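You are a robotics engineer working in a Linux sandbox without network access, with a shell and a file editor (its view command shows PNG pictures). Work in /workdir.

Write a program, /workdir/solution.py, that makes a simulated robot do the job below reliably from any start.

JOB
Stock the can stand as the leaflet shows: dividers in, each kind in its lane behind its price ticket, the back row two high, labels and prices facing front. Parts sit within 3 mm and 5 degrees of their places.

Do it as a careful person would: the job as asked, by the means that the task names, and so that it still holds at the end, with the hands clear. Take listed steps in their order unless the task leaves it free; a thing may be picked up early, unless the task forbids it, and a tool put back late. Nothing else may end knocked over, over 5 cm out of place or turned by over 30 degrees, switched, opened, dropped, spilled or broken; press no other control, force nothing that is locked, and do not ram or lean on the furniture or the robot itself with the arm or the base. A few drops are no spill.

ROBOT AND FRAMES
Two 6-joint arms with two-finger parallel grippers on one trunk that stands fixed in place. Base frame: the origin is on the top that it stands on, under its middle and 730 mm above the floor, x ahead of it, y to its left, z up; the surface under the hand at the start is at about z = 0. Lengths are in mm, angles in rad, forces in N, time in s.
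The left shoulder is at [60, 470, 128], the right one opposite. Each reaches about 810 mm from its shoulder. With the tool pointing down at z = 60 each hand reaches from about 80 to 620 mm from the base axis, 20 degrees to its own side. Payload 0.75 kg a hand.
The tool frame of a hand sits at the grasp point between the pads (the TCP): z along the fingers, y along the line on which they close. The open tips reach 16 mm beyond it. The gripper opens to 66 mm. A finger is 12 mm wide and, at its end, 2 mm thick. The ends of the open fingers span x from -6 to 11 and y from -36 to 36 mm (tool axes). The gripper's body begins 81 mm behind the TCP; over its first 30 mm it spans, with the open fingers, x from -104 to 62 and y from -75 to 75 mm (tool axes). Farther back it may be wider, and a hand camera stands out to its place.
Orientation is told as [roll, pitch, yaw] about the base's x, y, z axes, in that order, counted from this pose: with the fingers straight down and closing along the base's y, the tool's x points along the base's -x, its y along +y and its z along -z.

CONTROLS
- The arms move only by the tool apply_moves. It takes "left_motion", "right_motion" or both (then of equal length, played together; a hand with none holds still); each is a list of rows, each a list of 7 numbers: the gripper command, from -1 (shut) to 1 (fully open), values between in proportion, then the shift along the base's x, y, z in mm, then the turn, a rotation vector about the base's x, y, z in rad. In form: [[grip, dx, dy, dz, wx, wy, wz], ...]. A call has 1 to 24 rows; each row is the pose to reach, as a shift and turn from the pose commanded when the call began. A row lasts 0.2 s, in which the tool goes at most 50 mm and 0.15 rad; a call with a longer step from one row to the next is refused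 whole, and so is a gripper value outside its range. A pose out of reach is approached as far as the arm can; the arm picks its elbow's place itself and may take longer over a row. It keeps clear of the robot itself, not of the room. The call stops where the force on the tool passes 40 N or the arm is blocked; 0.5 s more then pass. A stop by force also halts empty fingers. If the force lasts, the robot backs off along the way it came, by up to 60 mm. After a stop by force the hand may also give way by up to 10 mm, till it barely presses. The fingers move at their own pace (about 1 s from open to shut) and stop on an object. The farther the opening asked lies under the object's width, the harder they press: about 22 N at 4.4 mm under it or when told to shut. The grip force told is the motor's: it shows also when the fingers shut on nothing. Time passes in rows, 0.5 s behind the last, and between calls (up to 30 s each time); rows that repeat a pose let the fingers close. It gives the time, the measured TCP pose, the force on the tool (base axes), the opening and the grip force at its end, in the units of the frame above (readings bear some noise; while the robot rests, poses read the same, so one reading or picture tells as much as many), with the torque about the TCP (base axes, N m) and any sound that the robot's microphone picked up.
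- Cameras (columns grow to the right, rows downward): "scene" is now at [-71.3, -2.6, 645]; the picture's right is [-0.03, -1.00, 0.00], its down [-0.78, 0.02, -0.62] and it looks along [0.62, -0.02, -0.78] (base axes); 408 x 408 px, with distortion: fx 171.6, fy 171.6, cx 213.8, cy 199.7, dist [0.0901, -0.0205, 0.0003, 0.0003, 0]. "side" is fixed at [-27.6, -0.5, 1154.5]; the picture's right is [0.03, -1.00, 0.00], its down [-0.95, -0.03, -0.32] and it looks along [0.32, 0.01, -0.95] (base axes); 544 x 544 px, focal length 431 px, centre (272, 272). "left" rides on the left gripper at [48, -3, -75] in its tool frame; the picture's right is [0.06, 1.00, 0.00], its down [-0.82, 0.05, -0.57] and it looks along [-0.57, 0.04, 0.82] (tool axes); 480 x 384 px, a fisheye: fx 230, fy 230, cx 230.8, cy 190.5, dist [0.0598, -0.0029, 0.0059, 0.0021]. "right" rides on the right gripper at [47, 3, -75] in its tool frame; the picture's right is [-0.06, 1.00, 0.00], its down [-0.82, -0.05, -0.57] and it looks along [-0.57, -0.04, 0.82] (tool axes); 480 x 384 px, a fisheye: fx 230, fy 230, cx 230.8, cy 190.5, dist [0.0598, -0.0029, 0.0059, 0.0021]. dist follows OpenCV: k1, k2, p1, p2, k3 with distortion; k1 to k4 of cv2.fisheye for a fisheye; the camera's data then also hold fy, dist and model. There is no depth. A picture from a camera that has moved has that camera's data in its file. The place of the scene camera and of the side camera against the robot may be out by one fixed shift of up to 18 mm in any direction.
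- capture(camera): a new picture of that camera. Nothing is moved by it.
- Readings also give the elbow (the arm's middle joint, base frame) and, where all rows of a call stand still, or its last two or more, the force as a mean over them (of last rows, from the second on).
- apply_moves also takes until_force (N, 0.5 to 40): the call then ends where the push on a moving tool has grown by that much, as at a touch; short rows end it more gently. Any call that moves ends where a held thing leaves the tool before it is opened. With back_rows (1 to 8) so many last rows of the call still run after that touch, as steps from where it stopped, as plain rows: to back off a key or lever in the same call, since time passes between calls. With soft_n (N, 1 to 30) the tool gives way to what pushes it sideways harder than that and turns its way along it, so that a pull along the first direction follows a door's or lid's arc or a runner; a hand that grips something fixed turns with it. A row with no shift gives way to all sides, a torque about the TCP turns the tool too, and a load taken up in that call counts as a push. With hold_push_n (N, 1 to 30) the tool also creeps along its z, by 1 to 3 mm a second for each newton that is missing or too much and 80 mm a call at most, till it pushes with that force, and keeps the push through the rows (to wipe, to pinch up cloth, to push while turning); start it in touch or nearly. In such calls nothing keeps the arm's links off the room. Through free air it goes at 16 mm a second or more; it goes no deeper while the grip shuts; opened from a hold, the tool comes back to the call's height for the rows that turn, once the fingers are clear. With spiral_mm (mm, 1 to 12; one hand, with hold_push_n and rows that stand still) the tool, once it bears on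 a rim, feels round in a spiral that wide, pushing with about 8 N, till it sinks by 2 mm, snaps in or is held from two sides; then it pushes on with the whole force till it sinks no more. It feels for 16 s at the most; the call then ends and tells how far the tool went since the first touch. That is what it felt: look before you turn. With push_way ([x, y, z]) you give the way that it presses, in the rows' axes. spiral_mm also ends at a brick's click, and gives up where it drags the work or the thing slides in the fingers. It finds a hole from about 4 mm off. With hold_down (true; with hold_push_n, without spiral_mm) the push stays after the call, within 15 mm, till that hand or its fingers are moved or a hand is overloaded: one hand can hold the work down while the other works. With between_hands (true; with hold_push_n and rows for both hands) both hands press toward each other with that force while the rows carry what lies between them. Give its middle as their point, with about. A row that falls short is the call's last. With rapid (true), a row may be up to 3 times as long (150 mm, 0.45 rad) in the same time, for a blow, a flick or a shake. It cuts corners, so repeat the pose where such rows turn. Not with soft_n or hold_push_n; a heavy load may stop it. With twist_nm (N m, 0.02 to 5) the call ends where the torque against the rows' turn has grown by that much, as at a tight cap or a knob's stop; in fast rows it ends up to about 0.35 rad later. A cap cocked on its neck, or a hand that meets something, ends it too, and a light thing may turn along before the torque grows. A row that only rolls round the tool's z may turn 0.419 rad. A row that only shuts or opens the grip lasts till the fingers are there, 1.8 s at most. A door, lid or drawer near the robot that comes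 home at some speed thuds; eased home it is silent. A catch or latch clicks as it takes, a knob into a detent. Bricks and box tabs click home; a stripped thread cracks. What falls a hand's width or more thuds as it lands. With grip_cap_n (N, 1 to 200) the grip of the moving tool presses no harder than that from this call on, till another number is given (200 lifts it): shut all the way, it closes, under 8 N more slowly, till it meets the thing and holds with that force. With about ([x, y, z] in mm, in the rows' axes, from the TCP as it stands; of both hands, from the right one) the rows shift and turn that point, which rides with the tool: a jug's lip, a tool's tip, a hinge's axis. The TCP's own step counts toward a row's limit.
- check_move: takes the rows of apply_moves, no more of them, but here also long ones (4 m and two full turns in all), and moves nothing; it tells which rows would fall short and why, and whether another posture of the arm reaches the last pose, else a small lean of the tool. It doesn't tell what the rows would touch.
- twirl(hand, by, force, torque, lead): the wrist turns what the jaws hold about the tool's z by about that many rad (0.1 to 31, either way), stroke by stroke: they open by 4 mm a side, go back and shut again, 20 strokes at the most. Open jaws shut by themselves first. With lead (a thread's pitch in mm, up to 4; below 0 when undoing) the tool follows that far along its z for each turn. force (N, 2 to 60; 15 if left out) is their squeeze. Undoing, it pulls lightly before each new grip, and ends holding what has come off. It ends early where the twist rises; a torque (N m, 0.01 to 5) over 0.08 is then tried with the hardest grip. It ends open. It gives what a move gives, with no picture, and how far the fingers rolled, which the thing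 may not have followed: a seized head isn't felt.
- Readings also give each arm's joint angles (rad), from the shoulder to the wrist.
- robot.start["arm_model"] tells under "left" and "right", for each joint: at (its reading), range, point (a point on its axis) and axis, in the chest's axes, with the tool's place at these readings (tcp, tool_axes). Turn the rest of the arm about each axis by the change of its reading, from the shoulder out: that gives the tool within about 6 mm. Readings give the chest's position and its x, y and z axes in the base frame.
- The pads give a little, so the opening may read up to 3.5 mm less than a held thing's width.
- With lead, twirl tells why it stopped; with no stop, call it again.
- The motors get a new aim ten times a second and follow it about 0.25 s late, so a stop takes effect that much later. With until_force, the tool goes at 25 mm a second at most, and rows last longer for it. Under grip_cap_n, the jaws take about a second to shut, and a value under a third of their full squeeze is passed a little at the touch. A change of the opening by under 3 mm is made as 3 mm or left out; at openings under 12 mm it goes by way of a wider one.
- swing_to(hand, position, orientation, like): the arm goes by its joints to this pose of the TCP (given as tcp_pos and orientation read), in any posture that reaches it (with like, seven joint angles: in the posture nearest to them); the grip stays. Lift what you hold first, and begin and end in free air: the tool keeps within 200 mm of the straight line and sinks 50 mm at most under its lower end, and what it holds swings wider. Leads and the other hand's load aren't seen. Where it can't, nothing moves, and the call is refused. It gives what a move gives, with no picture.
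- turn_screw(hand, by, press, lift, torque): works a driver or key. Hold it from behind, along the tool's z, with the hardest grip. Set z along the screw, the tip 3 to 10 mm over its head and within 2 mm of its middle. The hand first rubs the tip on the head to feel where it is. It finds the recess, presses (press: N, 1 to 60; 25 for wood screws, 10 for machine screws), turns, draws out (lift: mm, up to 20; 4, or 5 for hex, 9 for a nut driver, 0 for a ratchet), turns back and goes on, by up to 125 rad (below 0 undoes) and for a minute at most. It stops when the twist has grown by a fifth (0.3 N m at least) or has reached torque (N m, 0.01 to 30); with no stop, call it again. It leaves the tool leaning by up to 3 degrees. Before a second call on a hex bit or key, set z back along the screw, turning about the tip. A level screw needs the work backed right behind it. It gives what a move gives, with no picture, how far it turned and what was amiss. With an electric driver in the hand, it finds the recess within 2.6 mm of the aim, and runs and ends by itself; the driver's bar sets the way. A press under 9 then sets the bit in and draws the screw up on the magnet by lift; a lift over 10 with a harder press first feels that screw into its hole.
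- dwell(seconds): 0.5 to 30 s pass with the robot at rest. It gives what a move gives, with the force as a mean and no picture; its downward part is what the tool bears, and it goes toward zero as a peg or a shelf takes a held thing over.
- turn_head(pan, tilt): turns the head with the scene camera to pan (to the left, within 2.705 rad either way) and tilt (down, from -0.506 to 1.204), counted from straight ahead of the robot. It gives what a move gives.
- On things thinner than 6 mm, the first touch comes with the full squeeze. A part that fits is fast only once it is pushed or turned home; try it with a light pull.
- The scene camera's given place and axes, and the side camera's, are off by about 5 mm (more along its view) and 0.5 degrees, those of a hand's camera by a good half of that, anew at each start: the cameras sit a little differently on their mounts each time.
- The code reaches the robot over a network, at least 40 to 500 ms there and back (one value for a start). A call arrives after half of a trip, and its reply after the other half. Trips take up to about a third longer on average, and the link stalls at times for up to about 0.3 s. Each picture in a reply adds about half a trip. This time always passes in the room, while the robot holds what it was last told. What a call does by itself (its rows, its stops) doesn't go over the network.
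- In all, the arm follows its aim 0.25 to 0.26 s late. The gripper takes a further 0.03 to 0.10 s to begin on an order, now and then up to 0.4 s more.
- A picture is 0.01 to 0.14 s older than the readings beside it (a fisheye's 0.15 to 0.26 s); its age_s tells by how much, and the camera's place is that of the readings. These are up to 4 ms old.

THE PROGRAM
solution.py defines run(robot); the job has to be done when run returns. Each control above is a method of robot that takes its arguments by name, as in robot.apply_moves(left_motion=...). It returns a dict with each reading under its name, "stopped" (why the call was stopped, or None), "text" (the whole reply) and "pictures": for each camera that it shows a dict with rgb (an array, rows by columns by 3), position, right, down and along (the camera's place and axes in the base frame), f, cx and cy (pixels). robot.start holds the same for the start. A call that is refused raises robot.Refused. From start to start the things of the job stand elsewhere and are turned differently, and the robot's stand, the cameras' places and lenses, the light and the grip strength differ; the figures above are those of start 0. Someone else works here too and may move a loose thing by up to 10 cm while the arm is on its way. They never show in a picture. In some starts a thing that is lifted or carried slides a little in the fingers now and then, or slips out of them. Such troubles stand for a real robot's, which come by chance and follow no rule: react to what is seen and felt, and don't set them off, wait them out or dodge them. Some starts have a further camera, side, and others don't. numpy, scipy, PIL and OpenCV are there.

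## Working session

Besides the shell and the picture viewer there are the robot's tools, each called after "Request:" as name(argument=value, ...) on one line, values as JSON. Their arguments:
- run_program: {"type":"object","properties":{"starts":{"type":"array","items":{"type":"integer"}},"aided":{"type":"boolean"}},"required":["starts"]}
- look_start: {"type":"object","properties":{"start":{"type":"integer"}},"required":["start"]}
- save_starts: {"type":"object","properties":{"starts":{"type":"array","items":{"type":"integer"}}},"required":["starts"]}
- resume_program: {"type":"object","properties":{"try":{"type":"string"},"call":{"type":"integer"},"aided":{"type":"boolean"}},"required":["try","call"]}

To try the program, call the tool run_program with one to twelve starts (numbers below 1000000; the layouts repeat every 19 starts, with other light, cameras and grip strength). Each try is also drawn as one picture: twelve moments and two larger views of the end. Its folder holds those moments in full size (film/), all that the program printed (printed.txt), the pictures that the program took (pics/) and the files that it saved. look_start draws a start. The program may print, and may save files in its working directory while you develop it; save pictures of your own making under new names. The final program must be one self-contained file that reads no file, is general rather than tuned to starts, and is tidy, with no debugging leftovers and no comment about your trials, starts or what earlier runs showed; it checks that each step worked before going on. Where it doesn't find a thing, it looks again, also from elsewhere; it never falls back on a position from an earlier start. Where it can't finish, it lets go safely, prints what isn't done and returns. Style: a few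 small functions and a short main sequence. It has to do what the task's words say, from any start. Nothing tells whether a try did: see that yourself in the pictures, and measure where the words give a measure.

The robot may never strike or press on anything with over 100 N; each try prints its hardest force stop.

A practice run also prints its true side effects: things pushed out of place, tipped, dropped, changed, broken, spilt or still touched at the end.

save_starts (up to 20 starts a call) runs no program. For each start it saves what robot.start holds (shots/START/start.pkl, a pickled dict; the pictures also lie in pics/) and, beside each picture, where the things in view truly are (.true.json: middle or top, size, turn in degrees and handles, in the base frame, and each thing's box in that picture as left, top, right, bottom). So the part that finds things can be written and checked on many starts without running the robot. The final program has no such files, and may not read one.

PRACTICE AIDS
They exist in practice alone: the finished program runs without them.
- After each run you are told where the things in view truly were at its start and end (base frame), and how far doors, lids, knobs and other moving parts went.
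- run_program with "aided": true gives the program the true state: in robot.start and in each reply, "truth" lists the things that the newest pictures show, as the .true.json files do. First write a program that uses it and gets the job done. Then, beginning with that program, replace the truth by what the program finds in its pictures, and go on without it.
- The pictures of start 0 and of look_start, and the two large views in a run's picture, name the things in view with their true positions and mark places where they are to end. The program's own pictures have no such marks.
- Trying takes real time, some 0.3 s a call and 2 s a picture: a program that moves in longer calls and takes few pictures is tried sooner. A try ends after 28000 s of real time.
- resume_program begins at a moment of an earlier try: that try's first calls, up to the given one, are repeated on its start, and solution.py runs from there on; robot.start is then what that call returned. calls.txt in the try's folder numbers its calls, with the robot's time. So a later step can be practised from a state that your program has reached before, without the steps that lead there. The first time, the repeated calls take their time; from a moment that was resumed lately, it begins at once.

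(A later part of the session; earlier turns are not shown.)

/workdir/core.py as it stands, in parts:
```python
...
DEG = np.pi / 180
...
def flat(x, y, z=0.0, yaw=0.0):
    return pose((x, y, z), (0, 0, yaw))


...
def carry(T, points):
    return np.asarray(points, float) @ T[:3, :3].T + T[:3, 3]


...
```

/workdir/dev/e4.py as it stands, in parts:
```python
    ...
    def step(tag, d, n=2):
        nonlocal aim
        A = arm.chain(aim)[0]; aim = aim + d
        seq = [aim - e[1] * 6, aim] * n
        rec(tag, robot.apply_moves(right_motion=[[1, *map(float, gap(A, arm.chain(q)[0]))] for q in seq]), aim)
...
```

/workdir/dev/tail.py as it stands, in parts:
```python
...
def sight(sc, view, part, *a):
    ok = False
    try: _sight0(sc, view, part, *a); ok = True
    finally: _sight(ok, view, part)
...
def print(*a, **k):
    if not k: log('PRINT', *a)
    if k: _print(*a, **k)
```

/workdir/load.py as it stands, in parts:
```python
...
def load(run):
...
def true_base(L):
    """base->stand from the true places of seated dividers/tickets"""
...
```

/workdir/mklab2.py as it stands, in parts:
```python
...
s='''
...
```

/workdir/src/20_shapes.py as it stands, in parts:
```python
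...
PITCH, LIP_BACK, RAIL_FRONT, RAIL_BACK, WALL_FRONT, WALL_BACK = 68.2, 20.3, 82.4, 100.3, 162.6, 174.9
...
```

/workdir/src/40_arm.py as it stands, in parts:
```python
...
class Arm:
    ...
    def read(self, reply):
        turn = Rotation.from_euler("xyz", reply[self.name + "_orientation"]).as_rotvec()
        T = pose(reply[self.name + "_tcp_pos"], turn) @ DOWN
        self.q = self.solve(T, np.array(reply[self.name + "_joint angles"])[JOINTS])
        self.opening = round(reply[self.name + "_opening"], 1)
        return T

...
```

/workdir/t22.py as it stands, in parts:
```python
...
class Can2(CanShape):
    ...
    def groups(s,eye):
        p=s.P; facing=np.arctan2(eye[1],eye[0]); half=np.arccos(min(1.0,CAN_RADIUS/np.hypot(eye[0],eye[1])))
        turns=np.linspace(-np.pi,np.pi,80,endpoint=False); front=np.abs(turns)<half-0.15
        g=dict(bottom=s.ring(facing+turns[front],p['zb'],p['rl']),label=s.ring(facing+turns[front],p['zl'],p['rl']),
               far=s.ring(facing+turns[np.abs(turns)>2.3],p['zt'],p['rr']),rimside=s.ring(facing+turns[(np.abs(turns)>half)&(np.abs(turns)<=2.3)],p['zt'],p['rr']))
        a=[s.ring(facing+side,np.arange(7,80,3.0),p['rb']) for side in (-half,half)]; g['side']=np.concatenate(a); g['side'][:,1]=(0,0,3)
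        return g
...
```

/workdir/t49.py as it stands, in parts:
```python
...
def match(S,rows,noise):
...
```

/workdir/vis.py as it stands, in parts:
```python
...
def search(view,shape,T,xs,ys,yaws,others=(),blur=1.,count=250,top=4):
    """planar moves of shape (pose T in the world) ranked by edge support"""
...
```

Request:
run_program(starts=[62,63,64,65,66,67,68,69,70,71])

```text
start 62: the program ran to its end; ended at 2044 s after 1044 calls; force stops 0; side effects: none; picture: runs/033_start62/film.png
truly, at the start (base frame, mm): divider middle [447.0, 181.0, 52.0], turned -101.0 degrees; divider middle [442.0, 154.0, 52.0], turned -101.0 degrees; divider middle [436.0, 126.0, 52.0], turned -101.0 degrees; blue price ticket middle [306.0, -287.0, 27.0], turned -95.0 degrees; yellow price ticket middle [226.0, -281.0, 27.0], turned -95.0 degrees; red price ticket middle [345.0, -290.0, 27.0], turned -95.0 degrees; green price ticket middle [266.0, -284.0, 27.0], turned -95.0 degrees; herring can middle [283.0, 371.0, 48.0], turned -64.0 degrees; pineapple can middle [279.0, -508.0, 48.0], turned -65.0 degrees; tomato paste can middle [354.0, 277.0, 48.0], turned -96.0 degrees; baked beans can middle [361.0, -520.0, 48.0], turned -122.0 degrees; herring can middle [436.0, 266.0, 48.0], turned -147.0 degrees; pineapple can middle [455.0, -451.0, 48.0], turned -112.0 degrees; tomato paste can middle [365.0, 359.0, 48.0], turned -108.0 degrees; baked beans can middle [443.0, -533.0, 48.0], turned -149.0 degrees; herring can middle [447.0, 348.0, 48.0], turned -147.0 degrees
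truly, at the end (base frame, mm): divider middle [388.0, -80.0, 53.0], turned -90.0 degrees; divider middle [388.0, -148.0, 53.0], turned -90.0 degrees; divider middle [388.0, -12.0, 53.0], turned -90.0 degrees; blue price ticket middle [306.0, 21.0, 34.0], turned -90.0 degrees; yellow price ticket middle [306.0, -46.0, 34.0], turned -89.0 degrees; red price ticket middle [307.0, -114.0, 34.0], turned -90.0 degrees; green price ticket middle [307.0, -181.0, 34.0], turned -90.0 degrees; herring can middle [427.0, 21.0, 97.0], turned -90.0 degrees; pineapple can middle [427.0, -45.0, 181.0], turned -89.0 degrees; tomato paste can middle [345.0, -114.0, 62.0], turned -90.0 degrees; baked beans can middle [346.0, -183.0, 62.0], turned -91.0 degrees; herring can middle [347.0, 22.0, 62.0], turned -90.0 degrees; pineapple can middle [427.0, -45.0, 97.0], turned -89.0 degrees; tomato paste can middle [427.0, -112.0, 181.0], turned -90.0 degrees; baked beans can middle [427.0, -183.0, 97.0], turned -90.0 degrees; herring can middle [428.0, 21.0, 181.0], turned -90.0 degrees
the green can is not in the right hand
the lower blue can has shifted

start 63: the program ran to its end; ended at 1506 s after 771 calls; force stops 0; side effects: none; picture: runs/033_start63/film.png
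truly, at the start (base frame, mm): divider middle [460.0, 189.0, 52.0], turned -79.0 degrees; divider middle [465.0, 161.0, 52.0], turned -79.0 degrees; divider middle [471.0, 134.0, 52.0], turned -79.0 degrees; blue price ticket middle [406.0, -311.0, 27.0], turned -91.0 degrees; yellow price ticket middle [326.0, -310.0, 27.0], turned -91.0 degrees; red price ticket middle [446.0, -312.0, 27.0], turned -91.0 degrees; green price ticket middle [366.0, -311.0, 27.0], turned -91.0 degrees; herring can middle [281.0, 360.0, 48.0], turned -58.0 degrees; pineapple can middle [397.0, -531.0, 48.0], turned -49.0 degrees; tomato paste can middle [362.0, 275.0, 48.0], turned -90.0 degrees; baked beans can middle [479.0, -520.0, 48.0], turned -106.0 degrees; herring can middle [445.0, 273.0, 48.0], turned -140.0 degrees; pineapple can middle [551.0, -427.0, 48.0], turned -96.0 degrees; tomato paste can middle [364.0, 358.0, 48.0], turned -101.0 degrees; baked beans can middle [562.0, -510.0, 48.0], turned -133.0 degrees; herring can middle [447.0, 356.0, 48.0], turned -141.0 degrees
truly, at the end (base frame, mm): divider middle [388.0, -12.0, 53.0], turned -90.0 degrees; divider middle [388.0, -79.0, 53.0], turned -90.0 degrees; divider middle [388.0, -148.0, 53.0], turned -90.0 degrees; blue price ticket middle [305.0, 22.0, 34.0], turned -90.0 degrees; yellow price ticket middle [307.0, -47.0, 34.0], turned -90.0 degrees; red price ticket middle [307.0, -114.0, 34.0], turned -90.0 degrees; green price ticket middle [306.0, -183.0, 34.0], turned -90.0 degrees; herring can middle [426.0, 23.0, 97.0], turned -90.0 degrees; pineapple can middle [347.0, -48.0, 62.0], turned -89.0 degrees; tomato paste can middle [347.0, -116.0, 62.0], turned -91.0 degrees; baked beans can middle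 [347.0, -184.0, 62.0], turned -90.0 degrees; herring can middle [346.0, 23.0, 62.0], turned -90.0 degrees; pineapple can middle [426.0, -47.0, 97.0], turned -89.0 degrees; tomato paste can middle [428.0, -114.0, 181.0], turned -91.0 degrees; baked beans can middle [426.0, -182.0, 97.0], turned -91.0 degrees; herring can middle [426.0, 23.0, 181.0], turned -91.0 degrees

start 64: the program ran to its end; ended at 1368 s after 713 calls; force stops 0; side effects: none; picture: runs/033_start64/film.png
truly, at the start (base frame, mm): divider middle [383.0, 159.0, 52.0], turned -85.0 degrees; divider middle [385.0, 131.0, 52.0], turned -85.0 degrees; divider middle [388.0, 104.0, 52.0], turned -85.0 degrees; blue price ticket middle [303.0, -333.0, 27.0], turned -91.0 degrees; yellow price ticket middle [223.0, -332.0, 27.0], turned -91.0 degrees; red price ticket middle [343.0, -333.0, 27.0], turned -91.0 degrees; green price ticket middle [263.0, -332.0, 27.0], turned -91.0 degrees; herring can middle [269.0, 358.0, 48.0], turned -51.0 degrees; pineapple can middle [255.0, -505.0, 48.0], turned -56.0 degrees; tomato paste can middle [359.0, 283.0, 48.0], turned -83.0 degrees; baked beans can middle [338.0, -504.0, 48.0], turned -113.0 degrees; herring can middle [442.0, 290.0, 48.0], turned -134.0 degrees; pineapple can middle [420.0, -421.0, 48.0], turned -102.0 degrees; tomato paste can middle [351.0, 365.0, 48.0], turned -95.0 degrees; baked beans can middle [421.0, -504.0, 48.0], turned -140.0 degrees; herring can middle [434.0, 373.0, 48.0], turned -134.0 degrees
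truly, at the end (base frame, mm): divider middle [388.0, -12.0, 53.0], turned -90.0 degrees; divider middle [388.0, -148.0, 53.0], turned -90.0 degrees; divider middle [388.0, -80.0, 53.0], turned -90.0 degrees; blue price ticket middle [307.0, 21.0, 34.0], turned -90.0 degrees; yellow price ticket middle [306.0, -46.0, 34.0], turned -90.0 degrees; red price ticket middle [307.0, -115.0, 34.0], turned -90.0 degrees; green price ticket middle [307.0, -183.0, 34.0], turned -90.0 degrees; herring can middle [427.0, 24.0, 97.0], turned -90.0 degrees; pineapple can middle [428.0, -46.0, 181.0], turned -89.0 degrees; tomato paste can middle [348.0, -114.0, 62.0], turned -90.0 degrees; baked beans can middle [347.0, -182.0, 62.0], turned -90.0 degrees; herring can middle [347.0, 24.0, 62.0], turned -89.0 degrees; pineapple can middle [427.0, -46.0, 97.0], turned -89.0 degrees; tomato paste can middle [427.0, -114.0, 181.0], turned -90.0 degrees; baked beans can middle [427.0, -182.0, 97.0], turned -90.0 degrees; herring can middle [427.0, 24.0, 181.0], turned -90.0 degrees

start 65: the program ran to its end; ended at 1279 s after 667 calls; force stops 0; side effects: none; picture: runs/033_start65/film.png
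truly, at the start (base frame, mm): divider middle [393.0, 223.0, 52.0], turned -86.0 degrees; divider middle [395.0, 195.0, 52.0], turned -86.0 degrees; divider middle [396.0, 167.0, 52.0], turned -86.0 degrees; blue price ticket middle [404.0, -236.0, 27.0], turned -81.0 degrees; yellow price ticket middle [325.0, -249.0, 27.0], turned -81.0 degrees; red price ticket middle [443.0, -230.0, 27.0], turned -81.0 degrees; green price ticket middle [364.0, -242.0, 27.0], turned -81.0 degrees; herring can middle [295.0, 435.0, 48.0], turned -74.0 degrees; pineapple can middle [253.0, -491.0, 48.0], turned -57.0 degrees; tomato paste can middle [350.0, 332.0, 48.0], turned -105.0 degrees; baked beans can middle [336.0, -492.0, 48.0], turned -115.0 degrees; herring can middle [429.0, 307.0, 48.0], turned -156.0 degrees; pineapple can middle [421.0, -411.0, 48.0], turned -104.0 degrees; tomato paste can middle [374.0, 411.0, 48.0], turned -117.0 degrees; baked beans can middle [419.0, -494.0, 48.0], turned -141.0 degrees; herring can middle [454.0, 387.0, 48.0], turned -157.0 degrees
truly, at the end (base frame, mm): divider middle [388.0, -98.0, 53.0], turned -90.0 degrees; divider middle [388.0, -30.0, 53.0], turned -90.0 degrees; divider middle [388.0, 38.0, 53.0], turned -90.0 degrees; blue price ticket middle [306.0, 71.0, 34.0], turned -90.0 degrees; yellow price ticket middle [306.0, 3.0, 34.0], turned -90.0 degrees; red price ticket middle [307.0, -65.0, 34.0], turned -90.0 degrees; green price ticket middle [306.0, -133.0, 34.0], turned -90.0 degrees; herring can middle [427.0, 72.0, 181.0], turned -90.0 degrees; pineapple can middle [426.0, 3.0, 97.0], turned -89.0 degrees; tomato paste can middle [348.0, -63.0, 62.0], turned -90.0 degrees; baked beans can middle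 [348.0, -132.0, 62.0], turned -91.0 degrees; herring can middle [426.0, 72.0, 97.0], turned -90.0 degrees; pineapple can middle [347.0, 3.0, 62.0], turned -90.0 degrees; tomato paste can middle [428.0, -62.0, 181.0], turned -91.0 degrees; baked beans can middle [427.0, -132.0, 97.0], turned -90.0 degrees; herring can middle [348.0, 73.0, 62.0], turned -90.0 degrees

start 66: the program ran to its end; ended at 1230 s after 623 calls; force stops 0; side effects: none; picture: runs/033_start66/film.png
truly, at the start (base frame, mm): divider middle [315.0, 214.0, 52.0], turned -77.0 degrees; divider middle [321.0, 187.0, 52.0], turned -77.0 degrees; divider middle [327.0, 160.0, 52.0], turned -77.0 degrees; blue price ticket middle [420.0, -252.0, 27.0], turned -93.0 degrees; yellow price ticket middle [340.0, -247.0, 27.0], turned -93.0 degrees; red price ticket middle [460.0, -254.0, 27.0], turned -93.0 degrees; green price ticket middle [380.0, -250.0, 27.0], turned -93.0 degrees; herring can middle [293.0, 392.0, 48.0], turned -49.0 degrees; pineapple can middle [235.0, -444.0, 48.0], turned -57.0 degrees; tomato paste can middle [386.0, 321.0, 48.0], turned -80.0 degrees; baked beans can middle [318.0, -445.0, 48.0], turned -114.0 degrees; herring can middle [469.0, 332.0, 48.0], turned -131.0 degrees; pineapple can middle [403.0, -363.0, 48.0], turned -104.0 degrees; tomato paste can middle [375.0, 403.0, 48.0], turned -92.0 degrees; baked beans can middle [401.0, -446.0, 48.0], turned -141.0 degrees; herring can middle [457.0, 415.0, 48.0], turned -132.0 degrees
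truly, at the end (base frame, mm): divider middle [388.0, 38.0, 53.0], turned -90.0 degrees; divider middle [388.0, -98.0, 53.0], turned -90.0 degrees; divider middle [388.0, -30.0, 53.0], turned -90.0 degrees; blue price ticket middle [306.0, 71.0, 34.0], turned -90.0 degrees; yellow price ticket middle [306.0, 4.0, 34.0], turned -90.0 degrees; red price ticket middle [306.0, -65.0, 34.0], turned -90.0 degrees; green price ticket middle [307.0, -132.0, 34.0], turned -90.0 degrees; herring can middle [427.0, 73.0, 97.0], turned -90.0 degrees; pineapple can middle [428.0, 5.0, 181.0], turned -89.0 degrees; tomato paste can middle [347.0, -63.0, 62.0], turned -91.0 degrees; baked beans can middle [348.0, -132.0, 62.0], turned -90.0 degrees; herring can middle [347.0, 73.0, 62.0], turned -90.0 degrees; pineapple can middle [347.0, 5.0, 62.0], turned -90.0 degrees; tomato paste can middle [427.0, -63.0, 181.0], turned -90.0 degrees; baked beans can middle [426.0, -132.0, 97.0], turned -90.0 degrees; herring can middle [427.0, 72.0, 181.0], turned -90.0 degrees

start 67: the program ran to its end; ended at 1567 s after 766 calls; force stops 0; side effects: none; picture: runs/033_start67/film.png
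truly, at the start (base frame, mm): divider middle [319.0, 126.0, 52.0], turned -75.0 degrees; divider middle [326.0, 99.0, 52.0], turned -75.0 degrees; divider middle [334.0, 72.0, 52.0], turned -75.0 degrees; blue price ticket middle [262.0, -306.0, 27.0], turned -113.0 degrees; yellow price ticket middle [188.0, -274.0, 27.0], turned -113.0 degrees; red price ticket middle [299.0, -322.0, 27.0], turned -113.0 degrees; green price ticket middle [225.0, -290.0, 27.0], turned -113.0 degrees; herring can middle [248.0, 324.0, 48.0], turned -52.0 degrees; pineapple can middle [290.0, -549.0, 48.0], turned -50.0 degrees; tomato paste can middle [337.0, 248.0, 48.0], turned -84.0 degrees; baked beans can middle [372.0, -540.0, 48.0], turned -107.0 degrees; herring can middle [420.0, 255.0, 48.0], turned -134.0 degrees; pineapple can middle [445.0, -448.0, 48.0], turned -96.0 degrees; tomato paste can middle [331.0, 331.0, 48.0], turned -95.0 degrees; baked beans can middle [455.0, -530.0, 48.0], turned -133.0 degrees; herring can middle [413.0, 337.0, 48.0], turned -135.0 degrees
truly, at the end (base frame, mm): divider middle [388.0, -62.0, 53.0], turned -90.0 degrees; divider middle [388.0, -130.0, 53.0], turned -90.0 degrees; divider middle [388.0, -198.0, 53.0], turned -90.0 degrees; blue price ticket middle [306.0, -29.0, 34.0], turned -90.0 degrees; yellow price ticket middle [307.0, -97.0, 34.0], turned -90.0 degrees; red price ticket middle [305.0, -165.0, 34.0], turned -90.0 degrees; green price ticket middle [307.0, -232.0, 34.0], turned -90.0 degrees; herring can middle [428.0, -27.0, 97.0], turned -91.0 degrees; pineapple can middle [345.0, -97.0, 62.0], turned -89.0 degrees; tomato paste can middle [347.0, -165.0, 62.0], turned -90.0 degrees; baked beans can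 middle [346.0, -233.0, 62.0], turned -91.0 degrees; herring can middle [347.0, -28.0, 62.0], turned -90.0 degrees; pineapple can middle [427.0, -97.0, 97.0], turned -92.0 degrees; tomato paste can middle [428.0, -164.0, 181.0], turned -91.0 degrees; baked beans can middle [426.0, -233.0, 97.0], turned -90.0 degrees; herring can middle [429.0, -27.0, 181.0], turned -91.0 degrees
the red can is not in the right hand

start 68: the program ran to its end; ended at 1445 s after 733 calls; force stops 0; side effects: none; picture: runs/033_start68/film.png
truly, at the start (base frame, mm): divider middle [400.0, 223.0, 52.0], turned -103.0 degrees; divider middle [393.0, 196.0, 52.0], turned -103.0 degrees; divider middle [387.0, 169.0, 52.0], turned -103.0 degrees; blue price ticket middle [341.0, -261.0, 27.0], turned -84.0 degrees; yellow price ticket middle [262.0, -269.0, 27.0], turned -84.0 degrees; red price ticket middle [381.0, -257.0, 27.0], turned -84.0 degrees; green price ticket middle [302.0, -265.0, 27.0], turned -84.0 degrees; herring can middle [239.0, 437.0, 48.0], turned -72.0 degrees; pineapple can middle [288.0, -475.0, 48.0], turned -48.0 degrees; tomato paste can middle [297.0, 335.0, 48.0], turned -104.0 degrees; baked beans can middle [370.0, -463.0, 48.0], turned -105.0 degrees; herring can middle [377.0, 313.0, 48.0], turned -155.0 degrees; pineapple can middle [440.0, -369.0, 48.0], turned -95.0 degrees; tomato paste can middle [319.0, 415.0, 48.0], turned -116.0 degrees; baked beans can middle [452.0, -451.0, 48.0], turned -132.0 degrees; herring can middle [399.0, 393.0, 48.0], turned -155.0 degrees
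truly, at the end (base frame, mm): divider middle [388.0, -30.0, 53.0], turned -90.0 degrees; divider middle [388.0, 38.0, 53.0], turned -90.0 degrees; divider middle [388.0, -98.0, 53.0], turned -90.0 degrees; blue price ticket middle [306.0, 71.0, 34.0], turned -90.0 degrees; yellow price ticket middle [307.0, 4.0, 34.0], turned -90.0 degrees; red price ticket middle [307.0, -63.0, 34.0], turned -90.0 degrees; green price ticket middle [307.0, -133.0, 34.0], turned -90.0 degrees; herring can middle [428.0, 72.0, 181.0], turned -90.0 degrees; pineapple can middle [426.0, 3.0, 97.0], turned -90.0 degrees; tomato paste can middle [348.0, -65.0, 62.0], turned -90.0 degrees; baked beans can middle [347.0, -132.0, 62.0], turned -91.0 degrees; herring can middle [428.0, 72.0, 97.0], turned -90.0 degrees; pineapple can middle [345.0, 4.0, 62.0], turned -90.0 degrees; tomato paste can middle [426.0, -65.0, 181.0], turned -91.0 degrees; baked beans can middle [427.0, -132.0, 97.0], turned -90.0 degrees; herring can middle [347.0, 73.0, 62.0], turned -89.0 degrees

start 69: the program ran to its end; ended at 1837 s after 925 calls; force stops 0; side effects: none; picture: runs/033_start69/film.png
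truly, at the start (base frame, mm): divider middle [251.0, 187.0, 52.0], turned -60.0 degrees; divider middle [265.0, 163.0, 52.0], turned -60.0 degrees; divider middle [279.0, 139.0, 52.0], turned -60.0 degrees; blue price ticket middle [366.0, -246.0, 27.0], turned -76.0 degrees; yellow price ticket middle [288.0, -265.0, 27.0], turned -76.0 degrees; red price ticket middle [405.0, -236.0, 27.0], turned -76.0 degrees; green price ticket middle [327.0, -255.0, 27.0], turned -76.0 degrees; herring can middle [249.0, 422.0, 48.0], turned -59.0 degrees; pineapple can middle [320.0, -482.0, 48.0], turned -43.0 degrees; tomato paste can middle [328.0, 335.0, 48.0], turned -91.0 degrees; baked beans can middle [401.0, -464.0, 48.0], turned -101.0 degrees; herring can middle [411.0, 331.0, 48.0], turned -142.0 degrees; pineapple can middle [463.0, -364.0, 48.0], turned -90.0 degrees; tomato paste can middle [332.0, 418.0, 48.0], turned -103.0 degrees; baked beans can middle [481.0, -445.0, 48.0], turned -127.0 degrees; herring can middle [415.0, 414.0, 48.0], turned -143.0 degrees
truly, at the end (base frame, mm): divider middle [388.0, 38.0, 53.0], turned -90.0 degrees; divider middle [388.0, -30.0, 53.0], turned -90.0 degrees; divider middle [388.0, -98.0, 53.0], turned -90.0 degrees; blue price ticket middle [307.0, 71.0, 34.0], turned -90.0 degrees; yellow price ticket middle [306.0, 3.0, 34.0], turned -91.0 degrees; red price ticket middle [307.0, -65.0, 34.0], turned -90.0 degrees; green price ticket middle [306.0, -132.0, 34.0], turned -90.0 degrees; herring can middle [347.0, 73.0, 62.0], turned -90.0 degrees; pineapple can middle [428.0, 5.0, 97.0], turned -89.0 degrees; tomato paste can middle [346.0, -63.0, 62.0], turned -90.0 degrees; baked beans can middle [346.0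, -132.0, 62.0], turned -91.0 degrees; herring can middle [427.0, 72.0, 97.0], turned -90.0 degrees; pineapple can middle [347.0, 3.0, 62.0], turned -90.0 degrees; tomato paste can middle [427.0, -63.0, 181.0], turned -90.0 degrees; baked beans can middle [426.0, -134.0, 97.0], turned -92.0 degrees; herring can middle [427.0, 72.0, 181.0], turned -91.0 degrees
the lower green can has shifted
the lower green can has shifted
the lower green can has shifted
the lower green can has shifted

start 70: the program ran to its end; ended at 1661 s after 835 calls; force stops 0; side effects: none; picture: runs/033_start70/film.png
truly, at the start (base frame, mm): divider middle [265.0, 236.0, 52.0], turned -119.0 degrees; divider middle [252.0, 212.0, 52.0], turned -119.0 degrees; divider middle [238.0, 187.0, 52.0], turned -119.0 degrees; blue price ticket middle [318.0, -243.0, 27.0], turned -81.0 degrees; yellow price ticket middle [239.0, -256.0, 27.0], turned -81.0 degrees; red price ticket middle [357.0, -237.0, 27.0], turned -81.0 degrees; green price ticket middle [278.0, -250.0, 27.0], turned -81.0 degrees; herring can middle [240.0, 421.0, 48.0], turned -51.0 degrees; pineapple can middle [255.0, -459.0, 48.0], turned -62.0 degrees; tomato paste can middle [330.0, 346.0, 48.0], turned -83.0 degrees; baked beans can middle [337.0, -467.0, 48.0], turned -119.0 degrees; herring can middle [413.0, 354.0, 48.0], turned -134.0 degrees; pineapple can middle [428.0, -393.0, 48.0], turned -108.0 degrees; tomato paste can middle [322.0, 429.0, 48.0], turned -95.0 degrees; baked beans can middle [420.0, -476.0, 48.0], turned -146.0 degrees; herring can middle [405.0, 437.0, 48.0], turned -134.0 degrees
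truly, at the end (base frame, mm): divider middle [338.0, -97.0, 53.0], turned -90.0 degrees; divider middle [338.0, -30.0, 53.0], turned -90.0 degrees; divider middle [338.0, 38.0, 53.0], turned -90.0 degrees; blue price ticket middle [256.0, 71.0, 34.0], turned -90.0 degrees; yellow price ticket middle [256.0, 5.0, 34.0], turned -90.0 degrees; red price ticket middle [256.0, -64.0, 34.0], turned -90.0 degrees; green price ticket middle [257.0, -133.0, 34.0], turned -90.0 degrees; herring can middle [297.0, 73.0, 62.0], turned -91.0 degrees; pineapple can middle [377.0, 5.0, 181.0], turned -90.0 degrees; tomato paste can middle [377.0, -63.0, 97.0], turned -91.0 degrees; baked beans can middle [377.0, -133.0, 181.0], turned -90.0 degrees; herring can middle [377.0, 72.0, 97.0], turned -90.0 degrees; pineapple can middle [298.0, 3.0, 62.0], turned -89.0 degrees; tomato paste can middle [377.0, -62.0, 181.0], turned -90.0 degrees; baked beans can middle [297.0, -133.0, 62.0], turned -90.0 degrees; herring can middle [378.0, 72.0, 181.0], turned -90.0 degrees
the white divider is not where it was
the green can is not in the right hand
the blue can is not in the left hand

start 71: the program ran to its end; ended at 1513 s after 774 calls; force stops 0; side effects: none; picture: runs/033_start71/film.png
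truly, at the start (base frame, mm): divider middle [351.0, 214.0, 52.0], turned -86.0 degrees; divider middle [354.0, 186.0, 52.0], turned -86.0 degrees; divider middle [356.0, 158.0, 52.0], turned -86.0 degrees; blue price ticket middle [393.0, -260.0, 27.0], turned -108.0 degrees; yellow price ticket middle [317.0, -236.0, 27.0], turned -108.0 degrees; red price ticket middle [432.0, -273.0, 27.0], turned -108.0 degrees; green price ticket middle [355.0, -248.0, 27.0], turned -108.0 degrees; herring can middle [247.0, 422.0, 48.0], turned -60.0 degrees; pineapple can middle [273.0, -455.0, 48.0], turned -56.0 degrees; tomato paste can middle [325.0, 335.0, 48.0], turned -92.0 degrees; baked beans can middle [356.0, -454.0, 48.0], turned -113.0 degrees; herring can middle [408.0, 330.0, 48.0], turned -142.0 degrees; pineapple can middle [438.0, -371.0, 48.0], turned -103.0 degrees; tomato paste can middle [330.0, 418.0, 48.0], turned -103.0 degrees; baked beans can middle [439.0, -454.0, 48.0], turned -140.0 degrees; herring can middle [413.0, 413.0, 48.0], turned -143.0 degrees
truly, at the end (base frame, mm): divider middle [388.0, -98.0, 53.0], turned -90.0 degrees; divider middle [388.0, -30.0, 53.0], turned -90.0 degrees; divider middle [388.0, 38.0, 53.0], turned -90.0 degrees; blue price ticket middle [307.0, 71.0, 34.0], turned -90.0 degrees; yellow price ticket middle [306.0, 3.0, 34.0], turned -89.0 degrees; red price ticket middle [307.0, -65.0, 34.0], turned -90.0 degrees; green price ticket middle [306.0, -132.0, 34.0], turned -90.0 degrees; herring can middle [346.0, 73.0, 62.0], turned -90.0 degrees; pineapple can middle [427.0, 4.0, 181.0], turned -89.0 degrees; tomato paste can middle [347.0, -63.0, 62.0], turned -90.0 degrees; baked beans can middle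 [346.0, -132.0, 62.0], turned -91.0 degrees; herring can middle [427.0, 72.0, 97.0], turned -90.0 degrees; pineapple can middle [347.0, 4.0, 62.0], turned -89.0 degrees; tomato paste can middle [427.0, -64.0, 181.0], turned -89.0 degrees; baked beans can middle [427.0, -133.0, 97.0], turned -91.0 degrees; herring can middle [427.0, 72.0, 181.0], turned -91.0 degrees
the blue can is not in the left hand
the green can is not in the right hand
```

```bash
cd /workdir && cp solution.py final_033.py; ls runs/033_start69 runs/033_start69/film; ls runs/033_start69/pics | tail -8; tail -5 runs/033_start69/calls.txt | cut -c1-200
```

```text
runs/033_start69:
calls.txt
film
film.png
pics
printed.txt
solution.py

runs/033_start69/film:
00_0s.png
01_53s.png
02_87s.png
03_187s.png
04_301s.png
05_423s.png
06_651s.png
07_851s.png
08_1054s.png
09_1320s.png
10_1545s.png
11_1837s.png
978_left.json
978_left.png
980_left.json
980_left.png
984_right.json
984_right.png
986_right.json
986_right.png
921 1827.8 s apply_moves
922 1827.9 s capture
923 1830.3 s apply_moves
924 1830.5 s capture
925 1836.5 s apply_moves
```

View /workdir/runs/033_start69/film.png

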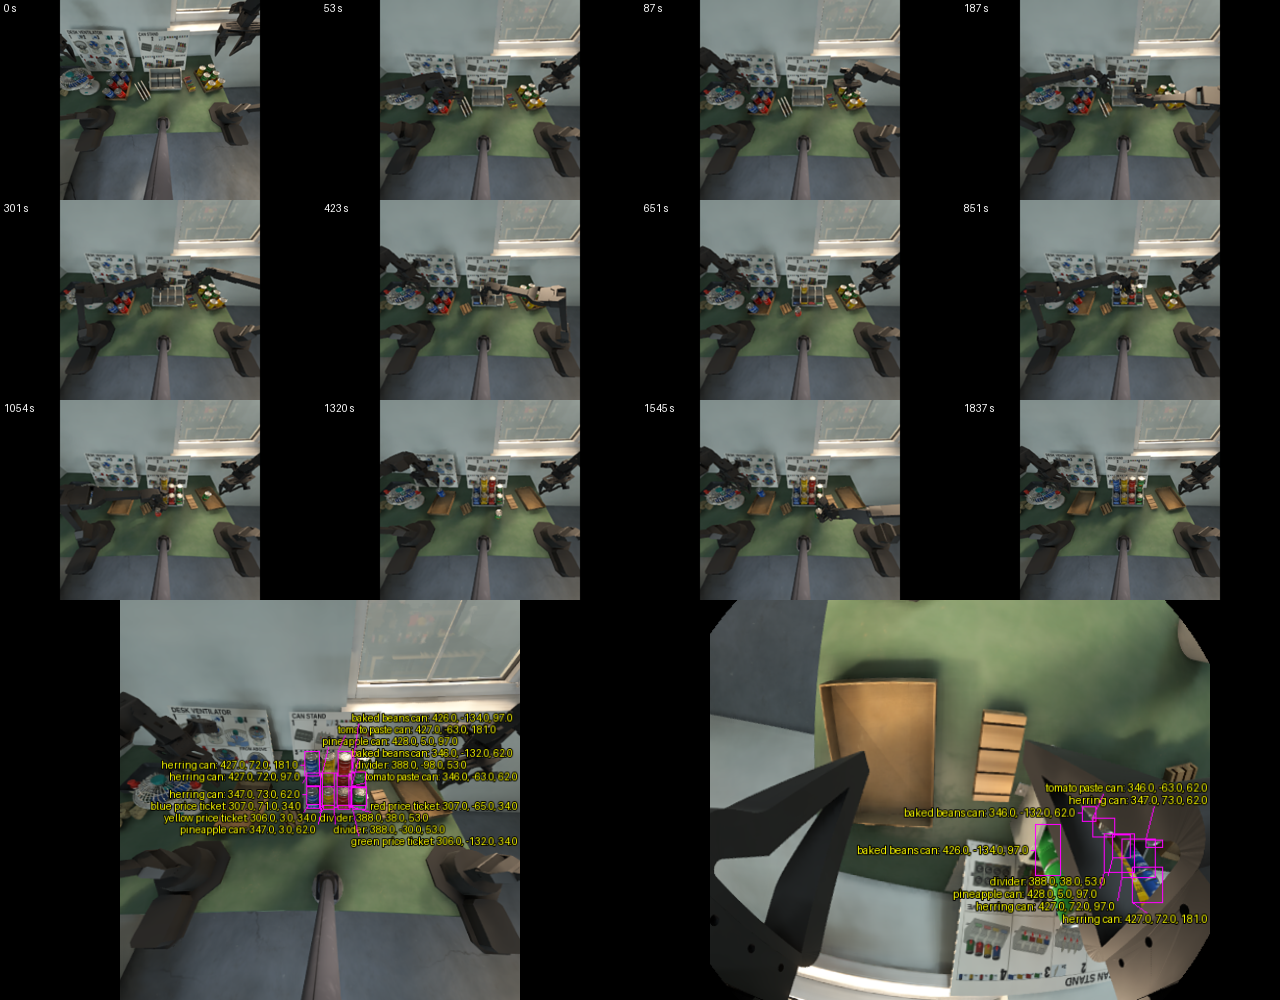

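```bash
cd /workdir && cat > ends.py <<'E'
# montage of the last review picture of each try of a run
import sys,glob,os,cv2,numpy as np
ims=[]
for run in sorted(glob.glob('runs/%s_*'%sys.argv[1])):
    fs=sorted(glob.glob(run+'/pics/*.png'),key=lambda f:int(os.path.basename(f).split('_')[0]))
    im=cv2.imread(fs[-1])[::-1,::-1][:300,60:420].copy()
    cv2.putText(im,run.split('_')[-1],(3,14),cv2.FONT_HERSHEY_SIMPLEX,0.5,(0,255,255),1); ims.append(im)
while len(ims)%4: ims.append(0*ims[0])
cv2.imwrite('v/ends.png',np.vstack([np.hstack(ims[i:i+4]) for i in range(0,len(ims),4)]))
E
python3 ends.py 033
```

```text
(no output)
```

View /workdir/v/ends.png

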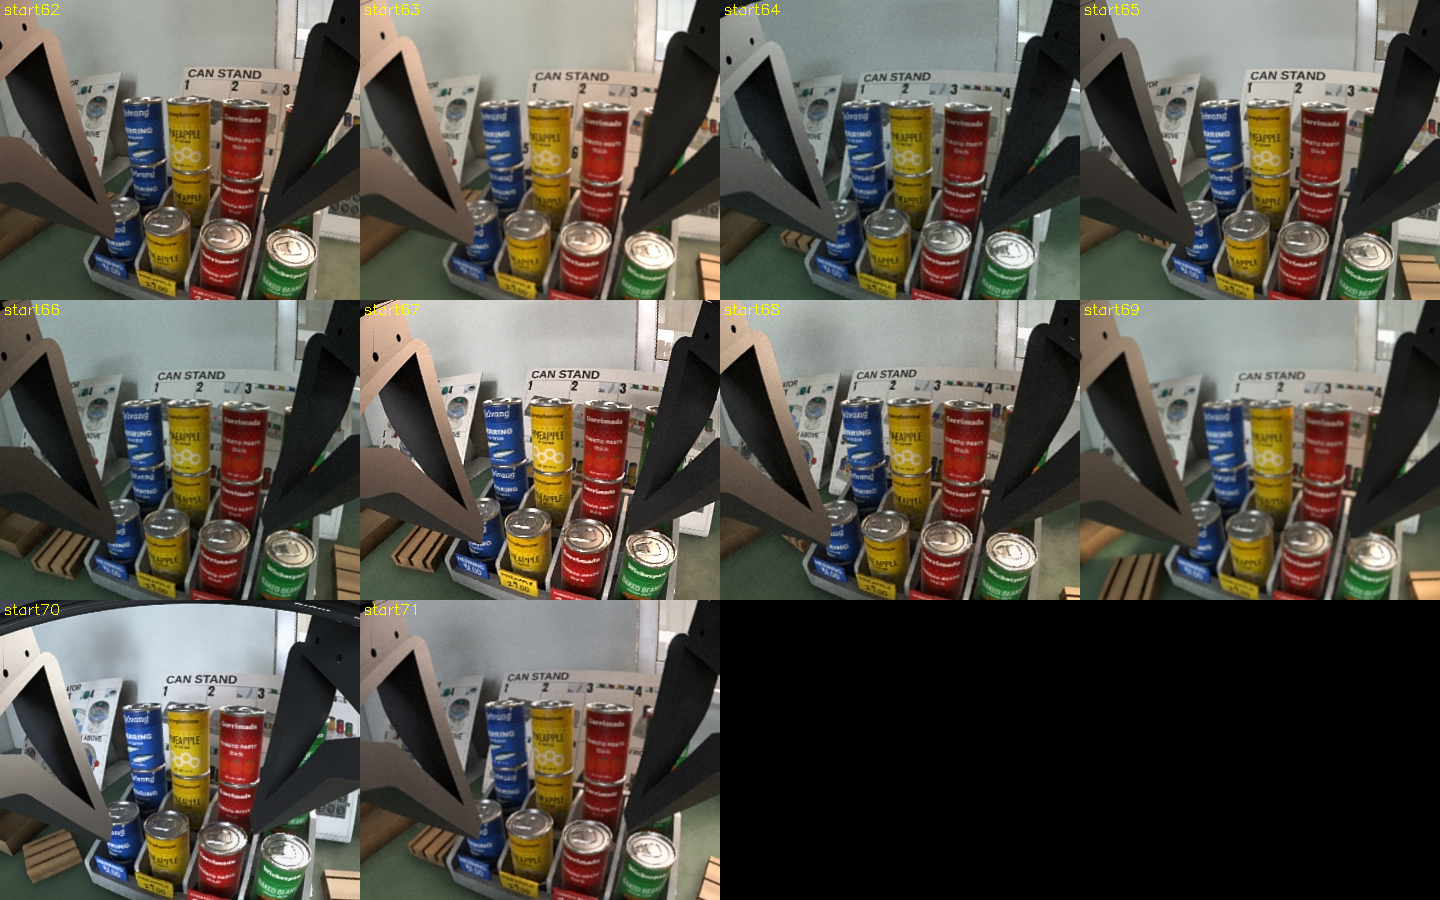

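```bash
cd /workdir && sed -i 's/cv2.imread(fs\[-1\])\[::-1,::-1\]\[:300,60:420\]/cv2.imread(fs[-int(sys.argv[2])])[::-1,::-1][40:340,60:420]/' ends.py && python3 ends.py 033 2
```

```text
(no output)
```

View /workdir/v/ends.png

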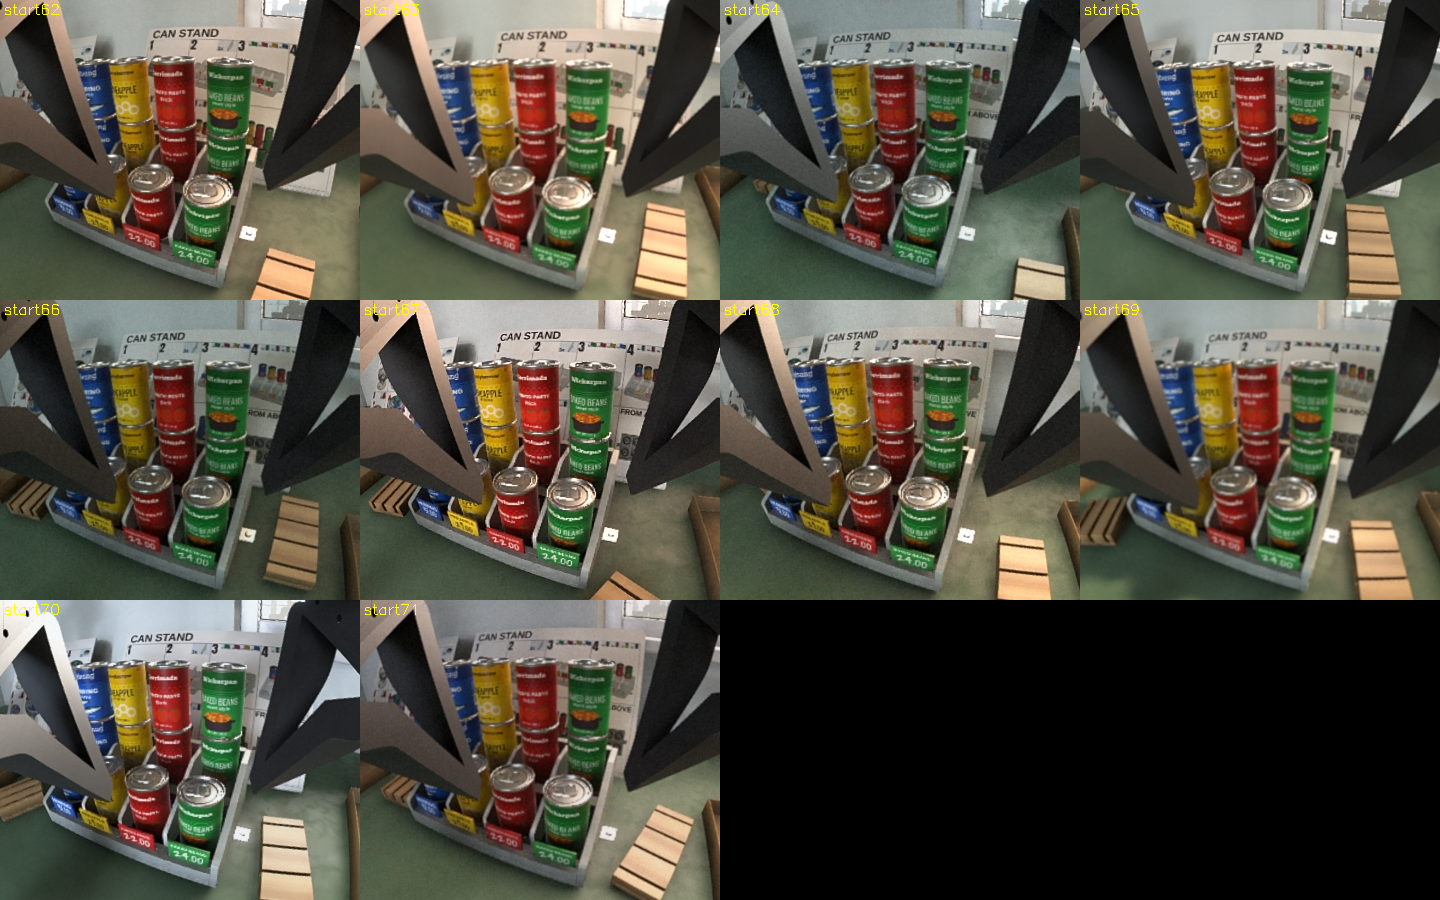

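```bash
cd /workdir && cat > t92.py <<'E'
# back-row cans: seen at placing, glimpsed while nesting, and true
from load import *
import re,sys
rows=[]
for run in sorted(sum([glob.glob('runs/%s_*'%r) for r in sys.argv[1:]],[])):
    L=pickle.load(open(run+'/dev.pkl','rb'))
    try: b=true_base(L)
    except: continue
    last={}; cur=None
    for l in open(run+'/dev.txt'):
        m=re.search(r'PLAN (\w+) can (\w+) head (\S+) tilt (\S+)',l)
        if m: cur=m.groups()
        m=re.match(r'\[(\d+) .*sight (\w+) can (\w+) sup (\S+) amt (\S+).*pose \[([^\]]*)\] step.*TRUE \[([^\]]*)\]',l)
        if not m: continue
        p=np.array(m[6].split(),float); t=carry(b,np.array(m[7].split(),float))
        if abs(p[0]-131)>8 or abs(p[2]-53)>5 or abs(p[1])>120: continue
        place=np.array([131.45,(np.round(p[1]/PITCH+.5)-.5)*PITCH]); tp=np.array([131.0,(np.round(p[1]/68+.5)-.5)*68])
        rows.append((run[5:],int(m[1]),m[2],m[3],cur,float(m[4]),float(m[5]),p[:2]-place,t[:2]-tp))
pickle.dump(rows,open('t92.pkl','wb'))
for kind in 'True','glimpse':
  for c in 'blue','yellow','red','green':
    r=[x for x in rows if x[3]==kind and x[2]==c and (kind=='True' or (x[5]>.55 and x[6]>12))]; e=np.array([x[7]-x[8] for x in r]); t=np.array([x[8] for x in r])
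    print(kind,c,len(r),'seen-true mean %.2f %.2f sd %.2f %.2f'%(*e.mean(0),*e.std(0)),'| true mean %.2f %.2f sd %.2f %.2f'%(*t.mean(0),*t.std(0)))
import itertools
for (run,c),g in itertools.groupby(sorted(rows,key=lambda x:(x[0],x[2],x[1])),key=lambda x:(x[0],x[2])):
    g=list(g); gl=[x for x in g if x[3]=='glimpse']; s=[x for x in g if x[3]=='True']
    if gl and s and (max(np.hypot(*x[7]) for x in gl)>1.9 or np.hypot(*(gl[-1][8]-s[0][8]))>1.5):
        print(run,c,'placed seen',s[0][7],'true',s[0][8],'| glimpses',len(gl),gl[0][7],gl[-1][7],'true',gl[0][8],gl[-1][8])
E
python3 t92.py 027 029 031 032
```

```text
True blue 38 seen-true mean 0.13 -0.54 sd 0.36 0.41 | true mean 0.50 0.18 sd 0.85 0.79
True yellow 141 seen-true mean 0.18 -0.85 sd 0.35 0.79 | true mean 2.22 -1.23 sd 1.52 1.48
True red 9 seen-true mean -0.12 -0.50 sd 0.63 1.07 | true mean -0.33 0.13 sd 0.47 0.99
True green 25 seen-true mean 0.11 0.52 sd 0.38 0.30 | true mean -0.60 -0.64 sd 0.63 0.69
glimpse blue 84 seen-true mean -0.07 0.01 sd 0.35 0.36 | true mean 0.48 0.04 sd 0.87 0.89
glimpse yellow 49 seen-true mean -0.13 -0.10 sd 0.35 0.43 | true mean 0.24 0.03 sd 0.69 0.96
glimpse red 1 seen-true mean -0.45 -0.10 sd 0.00 0.00 | true mean 0.00 1.00 sd 0.00 0.00
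glimpse green 42 seen-true mean -0.28 -0.14 sd 0.34 0.30 | true mean -0.48 -0.86 sd 0.63 0.58
027_start14 blue placed seen [1.2 1. ] true [1. 2.] | glimpses 16 [1.2 1.6] [0.5 0.3] true [1. 2.] [0. 0.]
027_start14 yellow placed seen [-0.3 -1.9] true [-1. -3.] | glimpses 13 [-0.8 -2.4] [1.5 1.3] true [-1. -3.] [1. 1.]
027_start15 yellow placed seen [-1. -2.] true [ 0.  -2.2] | glimpses 1 [-0.5 -2.1] [-0.5 -2.1] true [ 0.  -2.2] [ 0.  -2.2]
027_start9 blue placed seen [ 2.4 -1.4] true [ 2. -1.] | glimpses 8 [ 0.7 -0.5] [ 0.2 -0.9] true [ 1. -1.] [ 0. -1.]
029_start41 green placed seen [-1.5 -0.3] true [-2. -1.] | glimpses 1 [-1.8 -1. ] [-1.8 -1. ] true [-2. -1.] [-2. -1.]
029_start44 blue placed seen [0.2 1.6] true [0. 2.] | glimpses 1 [-0.2  2.1] [-0.2  2.1] true [0. 2.] [0. 2.]
032_start56 green placed seen [-0.6 -1. ] true [-1. -1.] | glimpses 2 [-0.6 -1.6] [-0.8 -1.7] true [-1. -1.] [-1. -1.]
```

```bash
cd /workdir && cat > t93.py <<'E'
# placing errors of lower cans (first inspect after let_go): in hand at release, seen, true; in the hand's heading axes
from load import *
import re,sys
np.set_printoptions(precision=2)
E=[]
for run in sorted(sum([glob.glob('runs/%s_*'%r) for r in sys.argv[1:]],[])):
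    L=pickle.load(open(run+'/dev.pkl','rb')); lines=open(run+'/dev.txt').read().split('\n'); cur=None
    byc={r['call']:r for r in L['views']}
    try: b=true_base(L)
    except: continue
    for i,l in enumerate(lines):
        m=re.search(r'PLAN (\w+) (\w+) (\w+) head (\S+) tilt (\S+) from \[([^\]]*)\] to \[([^\]]*)\]',l)
        if m: cur=m
        if l.endswith('LET_GO') and cur and cur[2]=='can':
            nx=next((x for x in lines[i:i+8] if 'sight' in x and ' can ' in x),None); to=np.array(cur[7].split(),float)
            if not nx or to[0]<0 or to[2]>100: continue
            p=np.array(re.search(r'pose \[([^\]]*)',nx)[1].split(),float); t=re.search(r'TRUE \[([^\]]*)',nx)
            at=re.search(r'at \[([^\]]*)',lines[i-1]); at=np.array(at[1].split(),float) if at else p*np.nan
            if np.linalg.norm(p[:2]-to[:2])>10: continue
            tp=np.array([round(to[0]-.4),round(to[1]/PITCH*68)])
            t=carry(b,np.array(t[1].split(),float))[:2]-tp if t else np.full(2,np.nan); R=flat(0,0,0,-float(cur[4])*DEG)[:2,:2]
            eye=byc[int(nx[1:].split()[0])]['pose'][:2,3]; S=flat(0,0,0,-np.arctan2(*(to[:2]-eye)[::-1]))[:2,:2]
            E.append(np.r_[cur[3]=='left',float(cur[5]),to[0]>100,R@(at[:2]-to[:2]),R@(p[:2]-to[:2]),R@t,t,S@(p[:2]-to[:2]-t)])
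E=np.array(E); print('columns: at(2) seen(2) true(2) [heading axes]  true xy(2)  seen-true along sight(2)')
for k,g in (('R back',E[(E[:,0]==0)&(E[:,2]==1)]),('R front',E[(E[:,0]==0)&(E[:,2]==0)]),('L back',E[(E[:,0]==1)&(E[:,2]==1)]),('L front',E[(E[:,0]==1)&(E[:,2]==0)]),('tilt>25',E[E[:,1]>25]),('tilt<25',E[E[:,1]<25])):
    s=np.hypot(g[:,5],g[:,6]); print(k,len(g),'mean',np.nanmean(g[:,3:],0),'\n        sd',np.nanstd(g[:,3:],0),'seen >1.3,1.6,2:',[(s>x).sum() for x in (1.3,1.6,2)])
t=np.hypot(E[:,9],E[:,10]); s=np.hypot(E[:,5],E[:,6]); print([(round(a,1),round(b,1)) for a,b in zip(s,t) if b>2.1 or a>2])
E
python3 t93.py 027 029 031 032 | sed 's/np.int64//g; s/np.float64//g'
```

```text
columns: at(2) seen(2) true(2) [heading axes]  true xy(2)  seen-true along sight(2)
R back 82 mean [-0.16 -0.12 -0.06  0.12 -0.52 -0.17 -0.3  -0.51  0.4   0.18] 
        sd [0.61 0.64 0.73 0.74 0.85 0.79 0.69 0.91 0.42 0.38] seen >1.3,1.6,2: [(16), (6), (2)]
R front 78 mean [-0.66 -0.4  -0.37 -0.13 -0.8  -0.36 -0.47 -0.63  0.43  0.33] 
        sd [0.7  0.69 1.17 0.82 1.19 0.64 1.15 0.81 0.58 0.44] seen >1.3,1.6,2: [(26), (15), (10)]
L back 83 mean [ 0.63  0.34  2.09  1.14  1.07  1.35  1.55 -0.6   1.13 -0.15] 
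        sd [1.13 0.67 1.89 1.38 1.61 1.29 1.55 1.43 0.68 0.33] seen >1.3,1.6,2: [(54), (49), (42)]
L front 51 mean [-0.02  0.2   0.9   0.18  0.11  0.44  0.27  0.13  0.78 -0.3 ] 
        sd [0.78 0.67 1.18 0.83 1.08 0.74 0.86 1.04 0.58 0.35] seen >1.3,1.6,2: [(27), (19), (14)]
tilt>25 133 mean [ 0.44  0.12  1.52  0.71  0.72  0.8   1.09 -0.61  0.93 -0.06] 
        sd [1.03 0.78 1.83 1.35 1.53 1.42 1.5  1.31 0.77 0.41] seen >1.3,1.6,2: [(78), (65), (55)]
tilt<25 161 mean [-0.45 -0.12 -0.11  0.06 -0.6  -0.01 -0.33 -0.3   0.51  0.1 ] 
        sd [0.69 0.66 1.05 0.77 1.09 0.7  0.98 0.93 0.46 0.47] seen >1.3,1.6,2: [(45), (24), (13)]
[((2.1), (nan)), ((4.7), (nan)), ((2.9), (1.4)), ((2.4), (2.0)), ((2.3), (1.0)), ((2.2), (1.4)), ((1.9), (3.2)), ((1.6), (2.2)), ((1.5), (2.2)), ((2.2), (2.2)), ((3.2), (2.3)), ((2.7), (1.6)), ((2.5), (2.0)), ((4.3), (3.2)), ((4.8), (3.0)), ((4.5), (3.2)), ((2.7), (2.0)), ((3.0), (2.0)), ((5.3), (4.2)), ((5.2), (3.7)), ((6.0), (5.1)), ((5.6), (4.6)), ((4.1), (3.0)), ((6.5), (5.1)), ((5.2), (3.7)), ((5.0), (4.0)), ((3.7), (3.0)), ((5.7), (5.1)), ((4.8), (3.2)), ((5.1), (4.6)), ((3.5), (2.3)), ((3.5), (2.0)), ((5.2), (3.7)), ((3.0), (2.0)), ((6.3), (4.4)), ((4.1), (3.2)), ((7.0), (5.8)), ((5.9), (4.6)), ((4.7), (3.2)), ((3.9), (4.8)), ((4.1), (3.2)), ((5.4), (3.7)), ((6.2), (4.4)), ((5.5), (4.6)), ((4.3), (3.0)), ((3.9), (2.3)), ((5.6), (4.4)), ((4.2), (3.6)), ((2.4), (1.0)), ((3.1), (2.8)), ((1.6), (2.2)), ((2.4), (nan)), ((2.8), (2.2)), ((2.6), (1.4)), ((1.5), (2.2)), ((2.3), (nan)), ((1.3), (2.2)), ((1.6), (2.2)), ((2.7), (2.0)), ((2.4), (1.1)), ((2.2), (1.1)), ((2.2), (nan)), ((1.8), (2.2)), ((2.1), (0.1)), ((4.2), (4.1)), ((2.7), (3.2)), ((2.5), (3.2)), ((3.2), (4.0)), ((3.6), (4.0)), ((2.8), (3.2)), ((2.4), (nan)), ((2.2), (nan)), ((2.2), (1.0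)), ((2.5), (2.2)), ((2.1), (0.0)), ((2.2), (1.0))]
```

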